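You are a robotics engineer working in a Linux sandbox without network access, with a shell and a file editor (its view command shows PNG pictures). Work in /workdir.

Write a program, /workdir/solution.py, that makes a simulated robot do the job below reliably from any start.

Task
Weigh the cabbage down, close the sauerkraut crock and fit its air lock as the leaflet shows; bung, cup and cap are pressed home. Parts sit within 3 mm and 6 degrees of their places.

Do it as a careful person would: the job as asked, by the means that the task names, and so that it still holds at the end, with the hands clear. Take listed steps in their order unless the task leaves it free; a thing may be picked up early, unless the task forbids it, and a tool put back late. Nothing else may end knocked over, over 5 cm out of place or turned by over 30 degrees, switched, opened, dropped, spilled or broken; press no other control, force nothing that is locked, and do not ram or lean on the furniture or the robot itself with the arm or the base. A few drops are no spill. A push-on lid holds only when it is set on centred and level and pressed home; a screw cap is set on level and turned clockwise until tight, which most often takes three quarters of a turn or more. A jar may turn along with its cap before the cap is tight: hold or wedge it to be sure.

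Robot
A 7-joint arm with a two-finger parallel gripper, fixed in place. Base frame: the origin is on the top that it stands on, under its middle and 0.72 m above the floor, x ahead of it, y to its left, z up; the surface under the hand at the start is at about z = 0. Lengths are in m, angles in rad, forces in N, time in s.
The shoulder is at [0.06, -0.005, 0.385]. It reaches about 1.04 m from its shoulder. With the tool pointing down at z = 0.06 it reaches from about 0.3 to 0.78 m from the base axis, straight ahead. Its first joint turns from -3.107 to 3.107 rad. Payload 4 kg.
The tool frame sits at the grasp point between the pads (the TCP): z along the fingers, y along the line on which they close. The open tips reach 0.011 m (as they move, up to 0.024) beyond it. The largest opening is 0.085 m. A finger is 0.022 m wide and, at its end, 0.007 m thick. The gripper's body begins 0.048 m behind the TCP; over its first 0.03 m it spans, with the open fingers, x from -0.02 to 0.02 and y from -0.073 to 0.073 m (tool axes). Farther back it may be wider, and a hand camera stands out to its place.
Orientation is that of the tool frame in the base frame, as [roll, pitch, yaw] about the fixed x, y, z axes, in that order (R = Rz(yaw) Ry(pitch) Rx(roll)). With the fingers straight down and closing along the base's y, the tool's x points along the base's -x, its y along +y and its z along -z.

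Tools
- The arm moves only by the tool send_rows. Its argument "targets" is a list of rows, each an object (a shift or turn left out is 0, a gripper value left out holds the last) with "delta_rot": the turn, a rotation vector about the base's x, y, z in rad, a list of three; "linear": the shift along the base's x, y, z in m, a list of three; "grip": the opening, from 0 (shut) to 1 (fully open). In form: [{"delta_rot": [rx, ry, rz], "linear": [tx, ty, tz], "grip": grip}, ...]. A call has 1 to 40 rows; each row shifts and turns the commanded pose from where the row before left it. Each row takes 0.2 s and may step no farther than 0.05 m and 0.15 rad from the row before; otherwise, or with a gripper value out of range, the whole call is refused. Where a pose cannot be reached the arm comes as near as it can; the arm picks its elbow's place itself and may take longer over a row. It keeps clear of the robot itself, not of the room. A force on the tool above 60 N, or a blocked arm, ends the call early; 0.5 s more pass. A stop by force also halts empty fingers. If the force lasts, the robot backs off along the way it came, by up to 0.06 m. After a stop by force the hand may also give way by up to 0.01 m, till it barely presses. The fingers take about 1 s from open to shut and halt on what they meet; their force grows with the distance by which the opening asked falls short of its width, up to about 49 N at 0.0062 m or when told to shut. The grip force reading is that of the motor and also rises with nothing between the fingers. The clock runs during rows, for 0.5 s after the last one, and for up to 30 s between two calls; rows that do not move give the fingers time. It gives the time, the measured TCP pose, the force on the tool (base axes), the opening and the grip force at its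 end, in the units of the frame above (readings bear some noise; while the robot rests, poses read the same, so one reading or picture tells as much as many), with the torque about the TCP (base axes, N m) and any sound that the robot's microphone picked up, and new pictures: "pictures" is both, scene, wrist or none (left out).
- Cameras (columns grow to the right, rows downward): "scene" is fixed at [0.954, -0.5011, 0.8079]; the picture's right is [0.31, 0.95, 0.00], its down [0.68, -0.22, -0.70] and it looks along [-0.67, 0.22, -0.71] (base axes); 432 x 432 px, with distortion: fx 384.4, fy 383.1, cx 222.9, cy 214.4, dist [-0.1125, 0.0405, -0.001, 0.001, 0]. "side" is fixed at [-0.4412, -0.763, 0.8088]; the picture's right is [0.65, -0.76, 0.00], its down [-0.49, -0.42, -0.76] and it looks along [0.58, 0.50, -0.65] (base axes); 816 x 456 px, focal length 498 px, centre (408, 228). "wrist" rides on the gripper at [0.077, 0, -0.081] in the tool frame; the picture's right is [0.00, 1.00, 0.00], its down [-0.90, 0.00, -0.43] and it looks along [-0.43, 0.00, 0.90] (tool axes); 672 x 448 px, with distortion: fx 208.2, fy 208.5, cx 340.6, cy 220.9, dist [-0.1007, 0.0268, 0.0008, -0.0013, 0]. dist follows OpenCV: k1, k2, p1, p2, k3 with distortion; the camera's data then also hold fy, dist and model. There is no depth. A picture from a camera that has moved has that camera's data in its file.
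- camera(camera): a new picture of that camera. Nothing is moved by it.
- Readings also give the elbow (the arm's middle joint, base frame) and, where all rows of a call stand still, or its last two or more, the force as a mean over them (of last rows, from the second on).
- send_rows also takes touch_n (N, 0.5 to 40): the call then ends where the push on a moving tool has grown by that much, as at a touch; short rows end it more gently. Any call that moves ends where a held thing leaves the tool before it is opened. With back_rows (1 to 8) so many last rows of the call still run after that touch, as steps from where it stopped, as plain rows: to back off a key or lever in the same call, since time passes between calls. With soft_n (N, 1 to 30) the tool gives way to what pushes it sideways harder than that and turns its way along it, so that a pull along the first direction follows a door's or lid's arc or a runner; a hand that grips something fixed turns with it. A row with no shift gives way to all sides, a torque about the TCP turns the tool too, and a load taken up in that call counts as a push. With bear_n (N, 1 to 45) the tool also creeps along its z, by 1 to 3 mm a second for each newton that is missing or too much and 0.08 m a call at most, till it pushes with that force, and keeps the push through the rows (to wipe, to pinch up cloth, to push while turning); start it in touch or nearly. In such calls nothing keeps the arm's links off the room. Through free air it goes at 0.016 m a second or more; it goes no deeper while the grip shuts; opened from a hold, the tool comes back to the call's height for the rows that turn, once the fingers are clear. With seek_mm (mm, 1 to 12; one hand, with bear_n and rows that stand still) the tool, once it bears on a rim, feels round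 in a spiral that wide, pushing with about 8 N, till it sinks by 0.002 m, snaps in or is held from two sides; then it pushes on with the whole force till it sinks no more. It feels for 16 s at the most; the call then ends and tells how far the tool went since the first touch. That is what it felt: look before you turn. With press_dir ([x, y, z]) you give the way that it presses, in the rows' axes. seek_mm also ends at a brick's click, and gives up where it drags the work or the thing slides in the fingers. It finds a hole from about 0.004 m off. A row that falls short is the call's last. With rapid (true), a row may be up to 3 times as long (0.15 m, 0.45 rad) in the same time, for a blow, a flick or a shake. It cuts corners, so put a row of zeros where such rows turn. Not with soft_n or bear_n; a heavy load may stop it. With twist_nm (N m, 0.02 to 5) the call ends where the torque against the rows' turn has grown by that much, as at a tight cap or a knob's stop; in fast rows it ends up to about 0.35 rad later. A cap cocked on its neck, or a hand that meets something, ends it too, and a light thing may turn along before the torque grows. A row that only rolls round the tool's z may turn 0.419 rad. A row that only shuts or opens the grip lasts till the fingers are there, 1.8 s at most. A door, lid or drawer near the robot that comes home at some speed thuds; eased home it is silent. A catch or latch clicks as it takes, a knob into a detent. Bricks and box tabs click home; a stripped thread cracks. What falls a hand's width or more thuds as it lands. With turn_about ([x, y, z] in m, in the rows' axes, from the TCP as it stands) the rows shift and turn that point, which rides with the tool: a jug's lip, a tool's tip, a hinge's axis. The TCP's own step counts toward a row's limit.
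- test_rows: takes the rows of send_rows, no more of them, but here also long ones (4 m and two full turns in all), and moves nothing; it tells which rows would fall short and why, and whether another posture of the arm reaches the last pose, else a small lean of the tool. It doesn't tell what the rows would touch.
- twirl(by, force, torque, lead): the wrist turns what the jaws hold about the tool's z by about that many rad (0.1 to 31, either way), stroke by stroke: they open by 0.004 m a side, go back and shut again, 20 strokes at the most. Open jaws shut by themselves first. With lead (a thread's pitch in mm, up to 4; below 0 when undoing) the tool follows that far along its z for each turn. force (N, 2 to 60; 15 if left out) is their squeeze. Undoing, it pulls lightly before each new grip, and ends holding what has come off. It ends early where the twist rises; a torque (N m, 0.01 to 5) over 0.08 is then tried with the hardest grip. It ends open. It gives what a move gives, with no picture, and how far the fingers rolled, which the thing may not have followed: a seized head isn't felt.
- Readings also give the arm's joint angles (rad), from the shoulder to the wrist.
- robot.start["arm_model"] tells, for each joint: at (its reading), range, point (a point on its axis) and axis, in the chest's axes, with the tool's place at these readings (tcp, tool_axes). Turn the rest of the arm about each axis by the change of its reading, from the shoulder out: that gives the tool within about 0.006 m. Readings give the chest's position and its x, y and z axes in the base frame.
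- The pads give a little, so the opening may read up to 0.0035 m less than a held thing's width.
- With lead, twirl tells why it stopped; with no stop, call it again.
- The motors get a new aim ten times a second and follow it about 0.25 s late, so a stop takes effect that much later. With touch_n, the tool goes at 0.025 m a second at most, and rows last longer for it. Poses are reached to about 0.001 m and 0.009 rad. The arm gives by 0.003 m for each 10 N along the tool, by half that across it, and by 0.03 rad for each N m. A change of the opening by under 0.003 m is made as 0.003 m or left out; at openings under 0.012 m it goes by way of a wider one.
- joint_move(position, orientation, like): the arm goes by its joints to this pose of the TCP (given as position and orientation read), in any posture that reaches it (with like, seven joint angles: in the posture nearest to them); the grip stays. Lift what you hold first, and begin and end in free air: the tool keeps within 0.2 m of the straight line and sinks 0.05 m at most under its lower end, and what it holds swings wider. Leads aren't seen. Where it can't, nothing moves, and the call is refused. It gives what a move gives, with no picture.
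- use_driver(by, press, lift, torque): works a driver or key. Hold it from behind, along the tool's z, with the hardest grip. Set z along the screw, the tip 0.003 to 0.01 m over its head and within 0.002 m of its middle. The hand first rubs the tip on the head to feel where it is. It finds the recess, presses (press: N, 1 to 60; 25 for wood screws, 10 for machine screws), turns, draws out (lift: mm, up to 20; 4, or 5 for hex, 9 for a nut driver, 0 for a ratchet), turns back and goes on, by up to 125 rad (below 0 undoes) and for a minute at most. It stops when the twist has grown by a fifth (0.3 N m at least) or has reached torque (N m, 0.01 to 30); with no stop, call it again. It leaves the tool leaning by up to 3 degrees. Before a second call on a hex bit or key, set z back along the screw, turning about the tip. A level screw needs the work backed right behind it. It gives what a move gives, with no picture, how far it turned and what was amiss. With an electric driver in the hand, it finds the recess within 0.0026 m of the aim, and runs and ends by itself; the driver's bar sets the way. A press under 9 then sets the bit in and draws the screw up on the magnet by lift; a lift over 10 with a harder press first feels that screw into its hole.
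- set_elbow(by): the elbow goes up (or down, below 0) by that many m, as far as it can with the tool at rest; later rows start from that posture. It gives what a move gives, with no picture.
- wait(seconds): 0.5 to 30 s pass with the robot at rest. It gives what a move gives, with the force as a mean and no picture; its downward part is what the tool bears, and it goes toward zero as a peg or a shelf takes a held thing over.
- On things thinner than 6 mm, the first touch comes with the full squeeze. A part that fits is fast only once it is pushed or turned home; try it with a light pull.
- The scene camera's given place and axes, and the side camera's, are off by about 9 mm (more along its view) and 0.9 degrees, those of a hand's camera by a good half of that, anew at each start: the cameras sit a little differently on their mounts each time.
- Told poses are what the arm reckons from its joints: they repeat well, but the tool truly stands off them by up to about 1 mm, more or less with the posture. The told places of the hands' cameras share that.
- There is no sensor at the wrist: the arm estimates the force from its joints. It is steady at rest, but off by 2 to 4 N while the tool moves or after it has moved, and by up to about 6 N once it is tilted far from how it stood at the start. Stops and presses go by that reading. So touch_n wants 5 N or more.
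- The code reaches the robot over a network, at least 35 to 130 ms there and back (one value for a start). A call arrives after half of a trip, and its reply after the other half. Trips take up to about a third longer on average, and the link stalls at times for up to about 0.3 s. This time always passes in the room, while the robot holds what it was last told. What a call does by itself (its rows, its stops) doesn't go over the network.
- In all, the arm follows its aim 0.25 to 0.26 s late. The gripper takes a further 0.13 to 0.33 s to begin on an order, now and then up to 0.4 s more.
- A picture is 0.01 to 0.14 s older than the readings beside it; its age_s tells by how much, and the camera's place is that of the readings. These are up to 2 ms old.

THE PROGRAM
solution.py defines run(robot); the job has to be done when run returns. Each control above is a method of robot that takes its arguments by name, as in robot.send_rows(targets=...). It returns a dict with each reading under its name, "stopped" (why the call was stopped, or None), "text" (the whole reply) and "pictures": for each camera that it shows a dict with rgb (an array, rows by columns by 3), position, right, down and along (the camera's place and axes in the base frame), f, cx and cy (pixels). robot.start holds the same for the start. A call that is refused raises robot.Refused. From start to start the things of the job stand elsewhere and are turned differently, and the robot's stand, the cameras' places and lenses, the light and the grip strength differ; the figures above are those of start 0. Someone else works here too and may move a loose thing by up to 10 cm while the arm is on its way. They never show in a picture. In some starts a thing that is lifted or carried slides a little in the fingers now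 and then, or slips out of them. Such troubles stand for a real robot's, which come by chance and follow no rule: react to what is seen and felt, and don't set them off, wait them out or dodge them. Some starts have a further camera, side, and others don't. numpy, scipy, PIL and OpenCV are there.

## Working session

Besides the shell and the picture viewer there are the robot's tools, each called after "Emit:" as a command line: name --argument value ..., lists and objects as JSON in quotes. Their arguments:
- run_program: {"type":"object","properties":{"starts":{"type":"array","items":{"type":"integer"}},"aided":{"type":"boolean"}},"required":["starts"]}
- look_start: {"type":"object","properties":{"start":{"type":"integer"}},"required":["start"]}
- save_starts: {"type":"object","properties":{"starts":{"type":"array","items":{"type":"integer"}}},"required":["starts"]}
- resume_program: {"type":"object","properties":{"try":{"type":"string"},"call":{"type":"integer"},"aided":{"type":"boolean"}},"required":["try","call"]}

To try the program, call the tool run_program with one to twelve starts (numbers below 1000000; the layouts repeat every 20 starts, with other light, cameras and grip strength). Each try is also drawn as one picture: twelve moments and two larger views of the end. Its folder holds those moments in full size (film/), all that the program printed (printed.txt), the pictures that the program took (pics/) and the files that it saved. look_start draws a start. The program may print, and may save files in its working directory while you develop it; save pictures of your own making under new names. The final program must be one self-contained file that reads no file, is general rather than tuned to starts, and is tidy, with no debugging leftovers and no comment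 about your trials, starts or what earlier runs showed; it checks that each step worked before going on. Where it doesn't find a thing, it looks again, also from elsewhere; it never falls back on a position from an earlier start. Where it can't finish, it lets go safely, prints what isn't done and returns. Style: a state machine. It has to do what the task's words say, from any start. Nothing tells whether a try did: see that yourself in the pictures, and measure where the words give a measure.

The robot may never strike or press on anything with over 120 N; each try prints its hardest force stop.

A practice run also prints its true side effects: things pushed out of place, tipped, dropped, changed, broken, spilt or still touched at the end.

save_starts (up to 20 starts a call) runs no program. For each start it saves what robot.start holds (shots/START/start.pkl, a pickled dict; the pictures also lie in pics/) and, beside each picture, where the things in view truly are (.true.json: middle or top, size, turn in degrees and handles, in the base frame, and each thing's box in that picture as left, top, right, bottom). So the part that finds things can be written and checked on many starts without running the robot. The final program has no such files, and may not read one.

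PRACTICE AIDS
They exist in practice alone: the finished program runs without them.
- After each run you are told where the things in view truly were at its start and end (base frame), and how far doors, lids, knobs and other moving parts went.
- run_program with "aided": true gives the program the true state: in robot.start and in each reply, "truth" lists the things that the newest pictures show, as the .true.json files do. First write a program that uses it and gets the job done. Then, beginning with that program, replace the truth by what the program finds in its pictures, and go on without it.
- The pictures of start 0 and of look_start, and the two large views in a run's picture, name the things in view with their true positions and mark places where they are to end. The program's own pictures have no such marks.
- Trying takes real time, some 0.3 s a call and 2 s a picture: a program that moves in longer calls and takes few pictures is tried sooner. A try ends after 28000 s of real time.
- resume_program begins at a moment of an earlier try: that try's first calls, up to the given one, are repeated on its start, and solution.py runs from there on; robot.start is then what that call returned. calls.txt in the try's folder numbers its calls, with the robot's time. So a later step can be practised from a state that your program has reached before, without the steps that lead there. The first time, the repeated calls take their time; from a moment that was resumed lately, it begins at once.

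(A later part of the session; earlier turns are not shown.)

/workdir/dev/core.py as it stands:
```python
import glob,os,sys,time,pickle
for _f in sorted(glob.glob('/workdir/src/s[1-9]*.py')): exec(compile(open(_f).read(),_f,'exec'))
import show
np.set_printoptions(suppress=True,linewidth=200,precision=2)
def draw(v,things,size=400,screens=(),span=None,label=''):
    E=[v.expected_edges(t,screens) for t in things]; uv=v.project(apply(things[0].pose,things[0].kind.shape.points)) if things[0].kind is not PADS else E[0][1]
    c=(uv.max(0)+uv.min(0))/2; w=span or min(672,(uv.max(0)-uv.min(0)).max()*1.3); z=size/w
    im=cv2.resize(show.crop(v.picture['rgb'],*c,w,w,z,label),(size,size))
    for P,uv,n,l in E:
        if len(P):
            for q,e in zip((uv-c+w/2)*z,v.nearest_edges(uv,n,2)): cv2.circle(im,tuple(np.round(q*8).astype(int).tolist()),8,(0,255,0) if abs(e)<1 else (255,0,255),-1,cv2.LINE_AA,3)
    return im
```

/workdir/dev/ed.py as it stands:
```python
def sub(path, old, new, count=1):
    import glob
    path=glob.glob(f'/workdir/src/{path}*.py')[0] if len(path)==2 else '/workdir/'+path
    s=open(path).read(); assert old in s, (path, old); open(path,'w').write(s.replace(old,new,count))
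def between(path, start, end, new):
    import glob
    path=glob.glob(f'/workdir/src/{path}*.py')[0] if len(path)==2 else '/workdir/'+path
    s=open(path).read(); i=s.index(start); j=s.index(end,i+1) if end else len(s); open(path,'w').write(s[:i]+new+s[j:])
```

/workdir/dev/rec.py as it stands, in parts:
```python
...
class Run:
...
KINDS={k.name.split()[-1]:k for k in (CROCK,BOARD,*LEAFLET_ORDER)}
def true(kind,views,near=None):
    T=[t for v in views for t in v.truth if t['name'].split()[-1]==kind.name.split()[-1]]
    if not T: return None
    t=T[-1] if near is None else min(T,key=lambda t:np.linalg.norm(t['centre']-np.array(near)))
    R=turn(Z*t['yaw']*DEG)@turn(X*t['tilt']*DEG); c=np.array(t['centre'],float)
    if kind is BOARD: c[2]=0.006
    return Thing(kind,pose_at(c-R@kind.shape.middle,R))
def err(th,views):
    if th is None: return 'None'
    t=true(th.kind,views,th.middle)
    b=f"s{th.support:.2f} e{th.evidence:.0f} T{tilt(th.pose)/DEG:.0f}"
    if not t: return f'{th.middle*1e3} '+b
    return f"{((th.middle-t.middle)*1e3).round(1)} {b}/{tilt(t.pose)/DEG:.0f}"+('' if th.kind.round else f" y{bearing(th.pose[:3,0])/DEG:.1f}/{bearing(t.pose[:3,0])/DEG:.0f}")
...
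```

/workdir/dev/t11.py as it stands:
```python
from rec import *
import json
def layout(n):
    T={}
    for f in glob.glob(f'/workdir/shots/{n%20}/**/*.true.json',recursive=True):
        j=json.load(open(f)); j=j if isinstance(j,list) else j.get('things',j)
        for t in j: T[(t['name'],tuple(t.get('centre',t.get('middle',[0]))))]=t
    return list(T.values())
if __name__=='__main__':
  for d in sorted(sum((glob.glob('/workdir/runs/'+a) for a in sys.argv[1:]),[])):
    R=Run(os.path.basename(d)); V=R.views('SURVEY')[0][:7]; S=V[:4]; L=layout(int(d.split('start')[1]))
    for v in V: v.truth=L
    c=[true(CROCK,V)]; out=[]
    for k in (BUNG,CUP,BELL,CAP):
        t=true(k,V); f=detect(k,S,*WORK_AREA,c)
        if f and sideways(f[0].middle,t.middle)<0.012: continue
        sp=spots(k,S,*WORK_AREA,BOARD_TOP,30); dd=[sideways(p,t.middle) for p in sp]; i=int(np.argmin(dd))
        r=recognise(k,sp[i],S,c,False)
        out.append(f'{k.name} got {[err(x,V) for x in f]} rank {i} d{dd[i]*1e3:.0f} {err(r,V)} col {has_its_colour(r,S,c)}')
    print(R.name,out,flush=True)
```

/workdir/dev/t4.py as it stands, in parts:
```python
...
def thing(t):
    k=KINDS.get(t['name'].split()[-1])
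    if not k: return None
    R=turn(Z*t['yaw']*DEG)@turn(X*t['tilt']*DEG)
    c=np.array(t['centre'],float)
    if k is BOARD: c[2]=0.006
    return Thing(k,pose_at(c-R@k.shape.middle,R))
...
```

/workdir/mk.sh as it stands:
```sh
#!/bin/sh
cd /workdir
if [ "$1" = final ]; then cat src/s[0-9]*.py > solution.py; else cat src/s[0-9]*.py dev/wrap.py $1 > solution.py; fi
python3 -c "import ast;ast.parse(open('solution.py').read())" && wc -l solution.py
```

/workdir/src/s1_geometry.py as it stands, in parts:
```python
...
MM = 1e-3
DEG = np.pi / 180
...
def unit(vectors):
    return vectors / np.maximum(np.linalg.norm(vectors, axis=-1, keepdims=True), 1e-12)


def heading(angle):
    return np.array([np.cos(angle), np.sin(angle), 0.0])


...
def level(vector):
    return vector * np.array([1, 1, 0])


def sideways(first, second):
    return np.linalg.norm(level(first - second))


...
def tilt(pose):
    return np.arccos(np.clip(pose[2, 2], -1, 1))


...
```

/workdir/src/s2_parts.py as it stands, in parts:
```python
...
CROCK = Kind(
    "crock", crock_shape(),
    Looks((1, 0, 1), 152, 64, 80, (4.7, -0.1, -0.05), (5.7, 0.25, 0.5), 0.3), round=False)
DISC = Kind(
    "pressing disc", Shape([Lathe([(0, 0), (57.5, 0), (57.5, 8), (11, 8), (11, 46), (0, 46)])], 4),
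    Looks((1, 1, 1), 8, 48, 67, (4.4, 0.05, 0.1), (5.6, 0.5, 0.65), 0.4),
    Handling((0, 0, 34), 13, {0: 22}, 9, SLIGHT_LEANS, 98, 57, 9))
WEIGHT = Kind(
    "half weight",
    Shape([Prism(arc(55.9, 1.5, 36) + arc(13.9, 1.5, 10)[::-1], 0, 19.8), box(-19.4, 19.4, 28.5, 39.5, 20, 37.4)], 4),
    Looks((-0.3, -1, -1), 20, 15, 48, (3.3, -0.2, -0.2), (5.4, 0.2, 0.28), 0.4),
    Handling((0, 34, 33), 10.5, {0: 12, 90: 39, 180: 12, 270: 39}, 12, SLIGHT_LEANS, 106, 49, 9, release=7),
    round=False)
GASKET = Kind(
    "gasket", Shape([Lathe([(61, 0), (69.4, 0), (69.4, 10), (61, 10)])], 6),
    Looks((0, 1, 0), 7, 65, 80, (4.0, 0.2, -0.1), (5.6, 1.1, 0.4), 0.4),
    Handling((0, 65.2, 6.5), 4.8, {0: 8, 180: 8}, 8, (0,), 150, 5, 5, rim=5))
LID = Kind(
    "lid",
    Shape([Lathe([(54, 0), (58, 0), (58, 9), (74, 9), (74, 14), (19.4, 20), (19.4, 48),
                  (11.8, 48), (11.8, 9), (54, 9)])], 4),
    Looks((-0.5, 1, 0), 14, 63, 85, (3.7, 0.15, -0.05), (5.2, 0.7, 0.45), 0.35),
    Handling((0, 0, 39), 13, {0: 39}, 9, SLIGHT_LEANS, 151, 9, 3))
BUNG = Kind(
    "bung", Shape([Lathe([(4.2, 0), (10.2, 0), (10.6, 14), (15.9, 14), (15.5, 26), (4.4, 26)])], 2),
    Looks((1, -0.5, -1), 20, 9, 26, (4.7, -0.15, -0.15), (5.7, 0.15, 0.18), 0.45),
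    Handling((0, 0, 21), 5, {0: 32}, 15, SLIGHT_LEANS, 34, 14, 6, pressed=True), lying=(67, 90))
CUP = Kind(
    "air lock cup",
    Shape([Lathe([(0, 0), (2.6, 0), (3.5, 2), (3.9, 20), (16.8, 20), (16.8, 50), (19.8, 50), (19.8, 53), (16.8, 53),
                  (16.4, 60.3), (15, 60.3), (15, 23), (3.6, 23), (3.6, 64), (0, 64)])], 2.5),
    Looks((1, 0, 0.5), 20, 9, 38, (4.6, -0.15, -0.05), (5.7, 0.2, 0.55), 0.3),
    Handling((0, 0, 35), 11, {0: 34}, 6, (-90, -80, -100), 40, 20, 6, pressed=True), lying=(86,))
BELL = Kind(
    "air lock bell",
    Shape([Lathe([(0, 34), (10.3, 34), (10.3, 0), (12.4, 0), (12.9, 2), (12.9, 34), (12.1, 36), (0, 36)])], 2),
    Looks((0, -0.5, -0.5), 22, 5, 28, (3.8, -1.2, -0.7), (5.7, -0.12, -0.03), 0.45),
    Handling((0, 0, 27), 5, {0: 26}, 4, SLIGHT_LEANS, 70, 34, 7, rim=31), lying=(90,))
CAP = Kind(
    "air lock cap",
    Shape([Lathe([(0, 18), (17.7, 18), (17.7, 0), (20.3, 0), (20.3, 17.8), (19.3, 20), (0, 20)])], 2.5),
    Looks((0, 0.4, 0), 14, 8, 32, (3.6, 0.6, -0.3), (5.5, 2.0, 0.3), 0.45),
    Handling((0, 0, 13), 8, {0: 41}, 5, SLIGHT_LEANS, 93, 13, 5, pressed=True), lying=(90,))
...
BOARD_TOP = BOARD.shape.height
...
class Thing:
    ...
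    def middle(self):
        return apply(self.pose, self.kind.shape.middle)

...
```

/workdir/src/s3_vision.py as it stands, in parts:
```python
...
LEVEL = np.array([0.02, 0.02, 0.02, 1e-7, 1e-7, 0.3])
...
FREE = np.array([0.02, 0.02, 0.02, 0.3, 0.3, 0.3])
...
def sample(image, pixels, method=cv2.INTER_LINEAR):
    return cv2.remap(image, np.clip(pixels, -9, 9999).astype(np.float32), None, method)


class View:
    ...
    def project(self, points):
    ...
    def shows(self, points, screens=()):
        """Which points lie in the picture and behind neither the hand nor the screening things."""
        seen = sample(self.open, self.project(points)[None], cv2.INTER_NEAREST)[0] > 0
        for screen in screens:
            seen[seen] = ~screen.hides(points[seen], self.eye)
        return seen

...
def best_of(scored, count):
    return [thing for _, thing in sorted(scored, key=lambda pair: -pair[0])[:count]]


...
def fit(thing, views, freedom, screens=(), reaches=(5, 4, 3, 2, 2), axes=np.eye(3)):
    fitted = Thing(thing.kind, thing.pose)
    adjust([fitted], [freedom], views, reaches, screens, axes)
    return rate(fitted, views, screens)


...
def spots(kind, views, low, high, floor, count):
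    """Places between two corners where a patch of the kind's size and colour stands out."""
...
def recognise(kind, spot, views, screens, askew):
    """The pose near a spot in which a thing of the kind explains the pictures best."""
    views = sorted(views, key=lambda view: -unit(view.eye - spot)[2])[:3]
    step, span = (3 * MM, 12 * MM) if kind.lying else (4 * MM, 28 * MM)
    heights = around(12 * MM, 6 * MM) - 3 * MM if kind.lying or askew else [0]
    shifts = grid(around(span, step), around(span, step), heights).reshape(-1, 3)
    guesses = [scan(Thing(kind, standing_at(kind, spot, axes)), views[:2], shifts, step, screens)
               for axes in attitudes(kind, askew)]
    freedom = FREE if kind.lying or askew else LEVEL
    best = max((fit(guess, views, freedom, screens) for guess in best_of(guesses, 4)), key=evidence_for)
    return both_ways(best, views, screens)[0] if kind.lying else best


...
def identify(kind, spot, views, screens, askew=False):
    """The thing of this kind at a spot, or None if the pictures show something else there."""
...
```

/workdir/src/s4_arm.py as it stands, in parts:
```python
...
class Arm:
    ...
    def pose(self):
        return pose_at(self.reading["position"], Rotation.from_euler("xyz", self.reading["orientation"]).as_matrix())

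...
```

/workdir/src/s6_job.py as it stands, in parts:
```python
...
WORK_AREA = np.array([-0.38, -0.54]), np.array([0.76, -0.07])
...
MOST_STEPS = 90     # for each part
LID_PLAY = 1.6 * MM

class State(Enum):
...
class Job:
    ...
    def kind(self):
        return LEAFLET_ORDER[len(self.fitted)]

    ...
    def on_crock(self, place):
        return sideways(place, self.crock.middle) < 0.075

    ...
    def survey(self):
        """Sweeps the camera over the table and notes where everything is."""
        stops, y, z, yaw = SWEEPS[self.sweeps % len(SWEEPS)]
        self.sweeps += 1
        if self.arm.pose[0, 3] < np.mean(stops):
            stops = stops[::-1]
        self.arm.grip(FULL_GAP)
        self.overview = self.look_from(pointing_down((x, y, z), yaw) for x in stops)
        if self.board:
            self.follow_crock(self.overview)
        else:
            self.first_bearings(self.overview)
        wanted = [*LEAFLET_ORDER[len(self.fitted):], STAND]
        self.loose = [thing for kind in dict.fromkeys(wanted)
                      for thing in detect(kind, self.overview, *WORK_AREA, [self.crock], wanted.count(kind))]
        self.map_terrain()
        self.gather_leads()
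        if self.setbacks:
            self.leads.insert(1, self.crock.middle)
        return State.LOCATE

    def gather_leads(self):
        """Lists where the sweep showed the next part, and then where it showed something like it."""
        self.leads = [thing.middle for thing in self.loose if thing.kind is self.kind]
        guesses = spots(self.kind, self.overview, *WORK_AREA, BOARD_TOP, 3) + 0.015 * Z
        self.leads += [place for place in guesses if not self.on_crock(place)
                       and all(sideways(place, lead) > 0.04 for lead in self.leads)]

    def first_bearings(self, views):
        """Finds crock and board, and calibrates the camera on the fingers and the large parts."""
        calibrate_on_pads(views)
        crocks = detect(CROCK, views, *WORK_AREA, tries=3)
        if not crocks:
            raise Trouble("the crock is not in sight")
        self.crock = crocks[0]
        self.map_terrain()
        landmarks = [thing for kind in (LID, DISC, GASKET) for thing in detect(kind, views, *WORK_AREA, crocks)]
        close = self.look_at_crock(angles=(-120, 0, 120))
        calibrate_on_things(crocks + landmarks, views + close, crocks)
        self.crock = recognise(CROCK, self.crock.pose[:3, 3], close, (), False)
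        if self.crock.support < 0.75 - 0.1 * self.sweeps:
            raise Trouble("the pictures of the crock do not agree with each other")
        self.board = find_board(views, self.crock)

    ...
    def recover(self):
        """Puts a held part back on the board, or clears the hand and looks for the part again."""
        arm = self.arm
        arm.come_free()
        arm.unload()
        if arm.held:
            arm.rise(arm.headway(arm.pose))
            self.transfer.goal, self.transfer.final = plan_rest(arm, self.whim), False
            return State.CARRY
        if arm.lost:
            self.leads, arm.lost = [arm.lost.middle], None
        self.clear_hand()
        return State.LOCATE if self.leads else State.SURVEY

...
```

View /workdir/v/a.png

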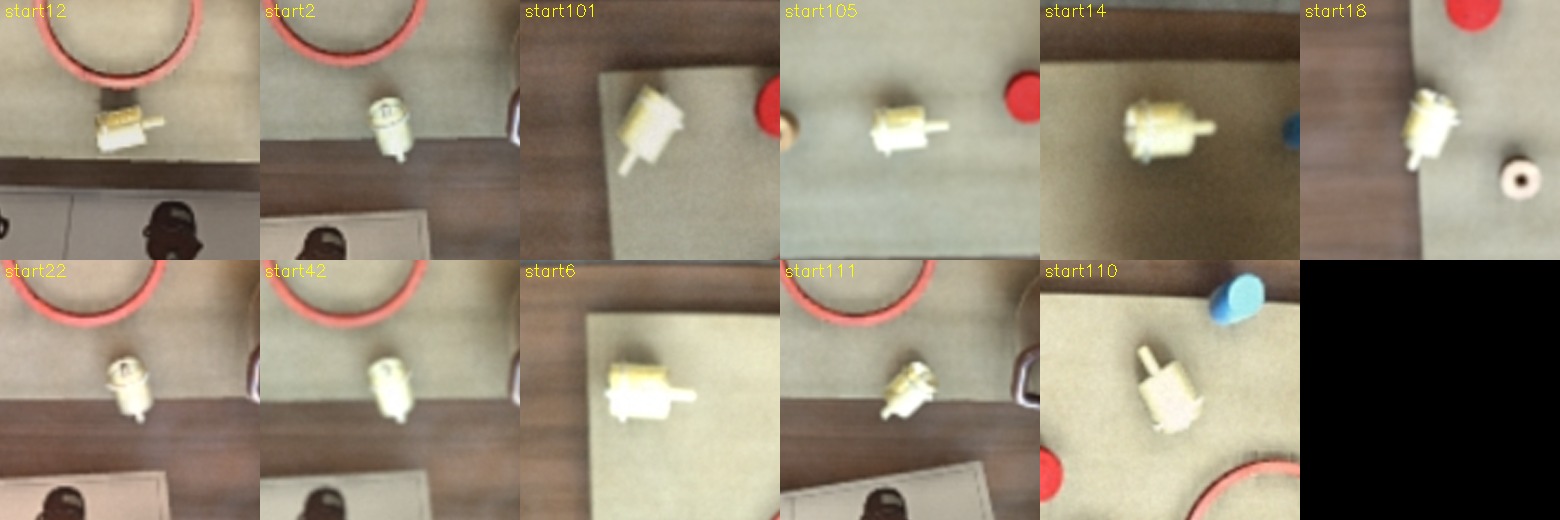

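```bash
cd /workdir/dev && python3 - <<'E'
from ed import *
sub('s3','''    freedom = FREE if kind.lying or askew else LEVEL
    best = max((fit(guess, views, freedom, screens) for guess in best_of(guesses, 4)), key=evidence_for)
''','''    on_side = [(score, thing) for score, thing in guesses if abs(thing.pose[2, 2]) < 0.5]
    on_end = [(score, thing) for score, thing in guesses if abs(thing.pose[2, 2]) >= 0.5]
    freedom = FREE if kind.lying or askew else LEVEL
    best = max((fit(guess, views, freedom, screens) for guess in best_of(on_side, 4) + best_of(on_end, 4)),
               key=evidence_for)
''')
E
cat > t13.py <<'E'
from t11 import *
import collections
C=collections.defaultdict(list)
for d in sorted(glob.glob('/workdir/runs/00[7-9]*')+glob.glob('/workdir/runs/01[0126-9]*')):
    R=Run(os.path.basename(d)); V=R.views('SURVEY')[0][:7]; S=V[:4]; L=layout(int(d.split('start')[1]))
    for v in V: v.truth=L
    c=[true(CROCK,V)]
    for k in (CROCK,DISC,WEIGHT,GASKET,LID,BUNG,CUP,BELL,CAP):
        t=true(k,V)
        W=[w for w in R.views('LOCATE '+k.name)[:1] if sideways(w[0].tool[:3,3],t.middle)<0.07]
        for tag,views in (('far',S),('near',W[0] if W else [])):
            looks=k.looks; centre=t.middle+(looks.level*MM-k.shape.middle[2])*Z*(tilt(t.pose)<0.2)
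            ring=centre+np.array([heading(a) for a in np.arange(0,360,15)*DEG])*looks.inner*MM; cols=[]
            for v in views:
                p=ring[v.shows(ring,[] if k is CROCK else c)]
                if len(p)>4: cols.append((unit(v.eye-t.middle)[2],np.median(sample(v.colour,v.project(p)[None])[0],axis=0)))
            if cols: C[k.name,tag].append(max(cols,key=lambda x:x[0])[1])
for (n,tag),v in C.items():
    v=np.array(v); k=KINDS[n.split()[-1]]
    print(f'{n:14s}{tag:5s}',len(v),'min',v.min(0),'max',v.max(0),'mean',v.mean(0),'sd',v.std(0),'| bounds',k.looks.least,k.looks.most)
E
(python3 t11.py '010*' '012_start10[15]' '011*' '016_start11[01]' > /tmp/a.txt 2>&1 & python3 t13.py > /tmp/b.txt 2>&1; wait); grep -v '\[\]$' /tmp/a.txt; cat /tmp/b.txt
```

```text
011_start6 ["air lock cup got ['[ 13.9  -0.2 -15.5] s0.35 e29 T83/86'] rank 1 d18 [ 13.9  -0.2 -15.5] s0.35 e29 T83/86 col True"]
016_start110 ['air lock cup got [] rank 6 d4 [ 0.  -0.  -1.1] s0.53 e168 T85/86 col True', 'air lock bell got [] rank 0 d9 [ 0.5 -0.  -0.5] s0.77 e176 T1/0 col False']
crock         far   41 min [ 5.18 -0.02  0.  ] max [5.57 0.09 0.2 ] mean [5.41 0.02 0.1 ] sd [0.09 0.03 0.05] | bounds (4.7, -0.1, -0.05) (5.7, 0.25, 0.5)
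pressing disc far   41 min [4.76 0.16 0.23] max [5.21 0.33 0.45] mean [4.98 0.24 0.34] sd [0.1  0.04 0.05] | bounds (4.4, 0.05, 0.1) (5.6, 0.5, 0.65)
pressing disc near  41 min [4.67 0.09 0.21] max [5.21 0.31 0.44] mean [4.97 0.23 0.34] sd [0.12 0.05 0.05] | bounds (4.4, 0.05, 0.1) (5.6, 0.5, 0.65)
half weight   far   41 min [ 4.4  -0.07 -0.04] max [4.96 0.08 0.14] mean [4.74 0.   0.06] sd [0.11 0.04 0.04] | bounds (3.3, -0.2, -0.2) (5.4, 0.2, 0.28)
half weight   near  14 min [ 4.3  -0.03 -0.  ] max [4.74 0.07 0.14] mean [4.55 0.02 0.08] sd [0.16 0.02 0.04] | bounds (3.3, -0.2, -0.2) (5.4, 0.2, 0.28)
gasket        far   41 min [ 4.54  0.32 -0.  ] max [5.31 0.68 0.21] mean [5.05 0.5  0.11] sd [0.15 0.07 0.04] | bounds (4.0, 0.2, -0.1) (5.6, 1.1, 0.4)
gasket        near  40 min [4.58 0.05 0.03] max [5.23 0.71 0.21] mean [5.04 0.57 0.12] sd [0.13 0.1  0.04] | bounds (4.0, 0.2, -0.1) (5.6, 1.1, 0.4)
lid           far   41 min [4.23 0.27 0.11] max [4.79 0.48 0.28] mean [4.52 0.36 0.19] sd [0.11 0.05 0.04] | bounds (3.7, 0.15, -0.05) (5.2, 0.7, 0.45)
lid           near  40 min [4.2  0.14 0.12] max [4.77 0.45 0.35] mean [4.51 0.34 0.21] sd [0.11 0.05 0.05] | bounds (3.7, 0.15, -0.05) (5.2, 0.7, 0.45)
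bung          far   41 min [ 5.13 -0.06 -0.01] max [5.58 0.08 0.17] mean [5.47 0.   0.03] sd [0.14 0.03 0.05] | bounds (4.7, -0.15, -0.15) (5.7, 0.15, 0.18)
bung          near  39 min [ 4.98 -0.06 -0.02] max [5.58 0.1  0.16] mean [5.43 0.   0.04] sd [0.18 0.03 0.05] | bounds (4.7, -0.15, -0.15) (5.7, 0.15, 0.18)
air lock cup  far   41 min [ 5.32 -0.04  0.02] max [5.57 0.07 0.29] mean [5.47 0.01 0.15] sd [0.07 0.02 0.06] | bounds (4.6, -0.15, -0.05) (5.7, 0.2, 0.55)
air lock cup  near  36 min [ 4.78 -0.04  0.08] max [5.55 0.15 0.35] mean [5.34 0.02 0.22] sd [0.16 0.04 0.07] | bounds (4.6, -0.15, -0.05) (5.7, 0.2, 0.55)
air lock bell far   41 min [ 4.37 -0.7  -0.41] max [ 5.47 -0.29  0.  ] mean [ 5.11 -0.52 -0.2 ] sd [0.26 0.09 0.08] | bounds (3.8, -1.2, -0.7) (5.7, -0.12, -0.03)
air lock bell near  39 min [ 4.43 -0.69 -0.42] max [5.35 0.22 0.36] mean [ 5.04 -0.51 -0.22] sd [0.26 0.18 0.14] | bounds (3.8, -1.2, -0.7) (5.7, -0.12, -0.03)
air lock cap  far   41 min [ 4.29  0.98 -0.05] max [4.9  1.33 0.16] mean [4.62 1.19 0.03] sd [0.13 0.07 0.04] | bounds (3.6, 0.6, -0.3) (5.5, 2.0, 0.3)
air lock cap  near  38 min [ 4.22  0.04 -0.04] max [5.19 1.34 0.16] mean [4.57 1.18 0.03] sd [0.16 0.2  0.05] | bounds (3.6, 0.6, -0.3) (5.5, 2.0, 0.3)
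```

```bash
cd /workdir/dev && python3 - <<'E'
from ed import *
sub('s2','(4.7, -0.15, -0.15), (5.7, 0.15, 0.18)','(4.6, -0.15, -0.15), (5.7, 0.18, 0.26)')
sub('s2','(4.7, -0.1, -0.05), (5.7, 0.25, 0.5)','(4.7, -0.15, -0.12), (5.7, 0.25, 0.5)')
sub('s2','(4.6, -0.15, -0.05), (5.7, 0.2, 0.55)','(4.5, -0.15, -0.1), (5.7, 0.22, 0.55)')
sub('s2','(5.7, -0.12, -0.03)','(5.7, -0.14, 0.08)')
sub('s2','(4.4, 0.05, 0.1), (5.6, 0.5, 0.65)','(4.3, 0.02, 0.08), (5.6, 0.5, 0.65)')
E
cat > t14.py <<'E'
from t11 import *
for d in sorted(sum((glob.glob('/workdir/runs/'+a) for a in sys.argv[1:]),[])):
    R=Run(os.path.basename(d)); L=layout(int(d.split('start')[1])); out=[]
    for k in (BUNG,CUP):
        for W in R.views('LOCATE '+k.name):
            for v in W: v.truth=L
            t=true(k,W); c=[true(CROCK,W)]
            if sideways(W[0].tool[:3,3],t.middle)<0.07:
                out.append(k.name[-4:]+' '+err(identify(k,level(t.middle)+BOARD_TOP*Z+0.004*X,W[:2],c),W)); break
    print(R.name,out,flush=True)
E
(python3 t11.py '01[026]*' '011*' '009*' > /tmp/a.txt 2>&1 & python3 t14.py '01[026]*' '011*' '009*' > /tmp/b.txt 2>&1; wait); grep -v '\[\]$' /tmp/a.txt; cat /tmp/b.txt
```

```text
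011_start6 ["air lock cup got ['[ 13.9  -0.2 -15.5] s0.35 e29 T83/86'] rank 1 d18 [ 13.9  -0.2 -15.5] s0.35 e29 T83/86 col True"]
016_start110 ["air lock cup got ['[-451.3  -69.6   -7. ] s0.33 e4 T79/86'] rank 7 d4 [ 0.  -0.  -1.1] s0.53 e168 T85/86 col True"]
009_start10 ['bung [ 0.1  0.4 -0.3] s0.81 e353 T0/0', ' cup [-0.3  0.5 -0.8] s0.79 e581 T87/86']
009_start2 []
009_start5 ['bung [ 0.2  0.2 -0.3] s0.83 e365 T0/0', ' cup [-0.  -0.1  0.1] s0.72 e588 T87/86']
010_start12 ['bung [-0.3 -0.1 -0.3] s0.81 e359 T3/0', ' cup [0.2 0.3 0. ] s0.78 e685 T86/86']
010_start13 ['bung [-0.4  0.8 -0.4] s0.91 e396 T0/0', ' cup [-0.2 -0.7 -0.8] s0.70 e489 T87/86']
010_start2 ['bung [-0.2  0.7 -0.5] s0.88 e401 T0/0', ' cup [ 0.8  0.1 -1. ] s0.74 e516 T87/86']
010_start8 ['bung [ 0.4  0.2 -0.4] s0.89 e411 T0/0', ' cup [ 0.5  0.3 -0.7] s0.81 e573 T87/86']
011_start14 ['bung [ 0.8 -0.1  0.8] s0.83 e371 T1/0', ' cup [ 1.5 -0.   0.5] s0.73 e548 T87/86']
011_start15 ['bung [ 0.2 -0.9  0.3] s0.89 e392 T0/0', ' cup None']
011_start16 ['bung [ 0.1  1.  -0.8] s0.88 e387 T1/0', ' cup [ 0.6  1.2 -1.1] s0.84 e720 T87/86']
011_start18 ['bung [ 0.5  0.6 -0.4] s0.83 e374 T1/0', ' cup [1.3 0.7 0.3] s0.71 e541 T87/86']
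011_start22 ['bung [-0.4  0.4 -0.7] s0.87 e382 T0/0', ' cup [ 0.6 -0.7 -0.6] s0.76 e551 T86/86']
011_start23 ['bung [-0.2 -0.2  1.2] s0.74 e300 T2/0', ' cup [ 0.4 -0.5  2. ] s0.72 e558 T87/86']
011_start42 ['bung [-0.7  1.4  0.1] s0.86 e386 T1/0', ' cup [ 0.1 -0.   0.5] s0.69 e477 T86/86']
011_start6 ['bung [ 0.   1.  -0.6] s0.87 e407 T1/0', ' cup [-1.1  0.4 -0.9] s0.70 e558 T87/86']
012_start100 ['bung [ 0.3  0.5 -0.8] s0.86 e409 T1/0', ' cup [ 0.1  0.1 -1.1] s0.78 e565 T86/86']
012_start101 ['bung [0.4 0.2 0. ] s0.77 e270 T1/0', ' cup [-0.4 -0.  -0.2] s0.68 e476 T86/86']
012_start102 ['bung [-0.2  0.3  0. ] s0.91 e407 T1/0', ' cup [ 0.7 -0.4 -0.2] s0.74 e520 T86/86']
012_start103 ['bung [-0.1  0.8 -0.2] s0.88 e412 T1/0', ' cup [-0.1  0.4 -0.5] s0.79 e696 T87/86']
012_start104 ['bung [-0.5  1.2 -0.2] s0.87 e400 T1/0', ' cup [-1.2  0.1 -0.4] s0.81 e559 T84/84']
012_start105 ['bung [ 0.2 -0.3 -0.2] s0.87 e396 T0/0', ' cup [ 0.2 -0.7 -0.1] s0.78 e668 T86/86']
012_start106 ['bung [-0.2  0.3 -0.6] s0.86 e379 T2/0', ' cup [-0.2 -0.5 -0.1] s0.76 e625 T86/86']
012_start107 ['bung [0.2 0.5 0.3] s0.71 e243 T68/67', ' cup [-0.6 -0.1 -0.6] s0.75 e506 T87/86']
016_start104 ['bung [-0.5  1.3 -0.6] s0.86 e390 T1/0', ' cup [-1.2  0.2 -0.8] s0.79 e545 T85/84']
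016_start108 ['bung [ 0.3 -0.  -0.1] s0.91 e406 T1/0', ' cup [ 0.4  0.5 -0.2] s0.86 e594 T87/86']
016_start109 ['bung [ 0.3  0.3 -0.3] s0.88 e409 T1/0', ' cup [ 0.3 -0.   0.1] s0.84 e661 T86/86']
016_start110 ['bung [ 0.5 -0.2 -0.2] s0.82 e367 T0/0', ' cup [-0.  -0.1 -0.2] s0.78 e593 T87/86']
016_start111 ['bung [-0.5  0.6 -0.6] s0.88 e378 T1/0', ' cup [-0.9  0.4 -0.3] s0.78 e529 T87/86']
016_start112 ['bung [-1.1 -0.2 -1.1] s0.87 e395 T2/0', ' cup [-1.  -0.4 -0.3] s0.81 e712 T87/86']
016_start113 ['bung [-0.4  0.3 -0.1] s0.87 e377 T1/0', ' cup [ 0.4 -0.9 -0.4] s0.76 e596 T86/86']
016_start114 ['bung [-0.2  0.5 -0.2] s0.87 e401 T1/0', ' cup [ 0.1  0.5 -0.2] s0.81 e702 T87/86']
```

```bash
cd /workdir/dev && python3 - <<'E'
from ed import *
sub('s2','(5.7, 0.22, 0.55), 0.3)','(5.7, 0.22, 0.55), 0.38)')
sub('s6','''        self.gather_leads()
        if self.setbacks:
''','''        self.leads = self.fresh_leads() + self.leads
        if self.setbacks:
''')
between('s6','    def gather_leads','    def first_bearings','''    def fresh_leads(self):
        """Where the sweep showed the next part, and then where it showed something like it."""
        sightings = [thing.middle for thing in self.loose if thing.kind is self.kind]
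        guesses = spots(self.kind, self.overview, *WORK_AREA, BOARD_TOP, 3) + 0.015 * Z
        return sightings + [place for place in guesses if not self.on_crock(place)
                            and all(sideways(place, sighting) > 0.04 for sighting in sightings)]

''')
sub('s6','        self.gather_leads()\n','        self.leads = self.fresh_leads()\n')
sub('s6','return State.LOCATE if self.leads else State.SURVEY','return State.LOCATE if self.leads and self.setbacks % SETBACKS_PER_SWEEP else State.SURVEY')
sub('s6','LID_PLAY =','SETBACKS_PER_SWEEP = 4\nLID_PLAY =')
E
grep -n "located cup\|^!!" ../runs/011_start15/log.txt | cut -c1-150; python3 - <<'E'
from rec import *
for n in '010_start12 010_start13 011_start14 011_start6 011_start42'.split():
    R=Run(n); V=R.views('INSPECT air lock cup')[-1]; sc=[true(k,V) for k in (CROCK,LID)]
    G=R.views('GRASP air lock cup')[0]; W=[w for w in R.views('LOCATE air lock cup') if w[0].n<G[0].n][-1]; g=recognise(CUP,level(true(CUP,W).middle)+BOARD_TOP*Z,W,(),False)
    print(n,err(fit(true(CUP,V),V,FREE,sc),V),'| at grasp',err(fit(g,G,LEVEL*0.05,(),(3,2,2)),G))
E
grep -h "inhand cup" ../runs/01[0126]*/log.txt | grep -o " s0\.[1-9][0-9]" | sort | head -4; cd ..; ./mk.sh
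```

```text
176:!! insert: the gasket did not meet its seat
184:!! carry: the gasket slipped out of the fingers
360: located cup [ 303.4 -389.7   29.9] T86.5 y-58.5 s0.79 e627 ERR [-0.6 -0.7 -0.1] T86 y-54.0
502:!! The crock is closed and its air lock is fitted.
010_start12 [0.2 0.1 0.6] s0.69 e659 T0/0 | at grasp [ 0.   0.3 -0. ] s0.71 e484 T86/86
010_start13 [ 0.4 -0.2  0.6] s0.67 e543 T0/0 | at grasp [-0.1 -0.5 -0.4] s0.68 e388 T87/86
011_start14 [1.  0.2 0.9] s0.60 e483 T0/0 | at grasp [1.6 0.  0.9] s0.66 e411 T87/86
011_start6 [-0.2  0.5  0.4] s0.57 e445 T1/0 | at grasp [-1.   0.4 -0.8] s0.68 e464 T87/86
011_start42 [-0.1  0.5  0.8] s0.62 e498 T0/0 | at grasp [0.3 1.4 0.5] s0.70 e458 T86/86
 s0.55
 s0.59
 s0.60
 s0.66
1813 solution.py
```

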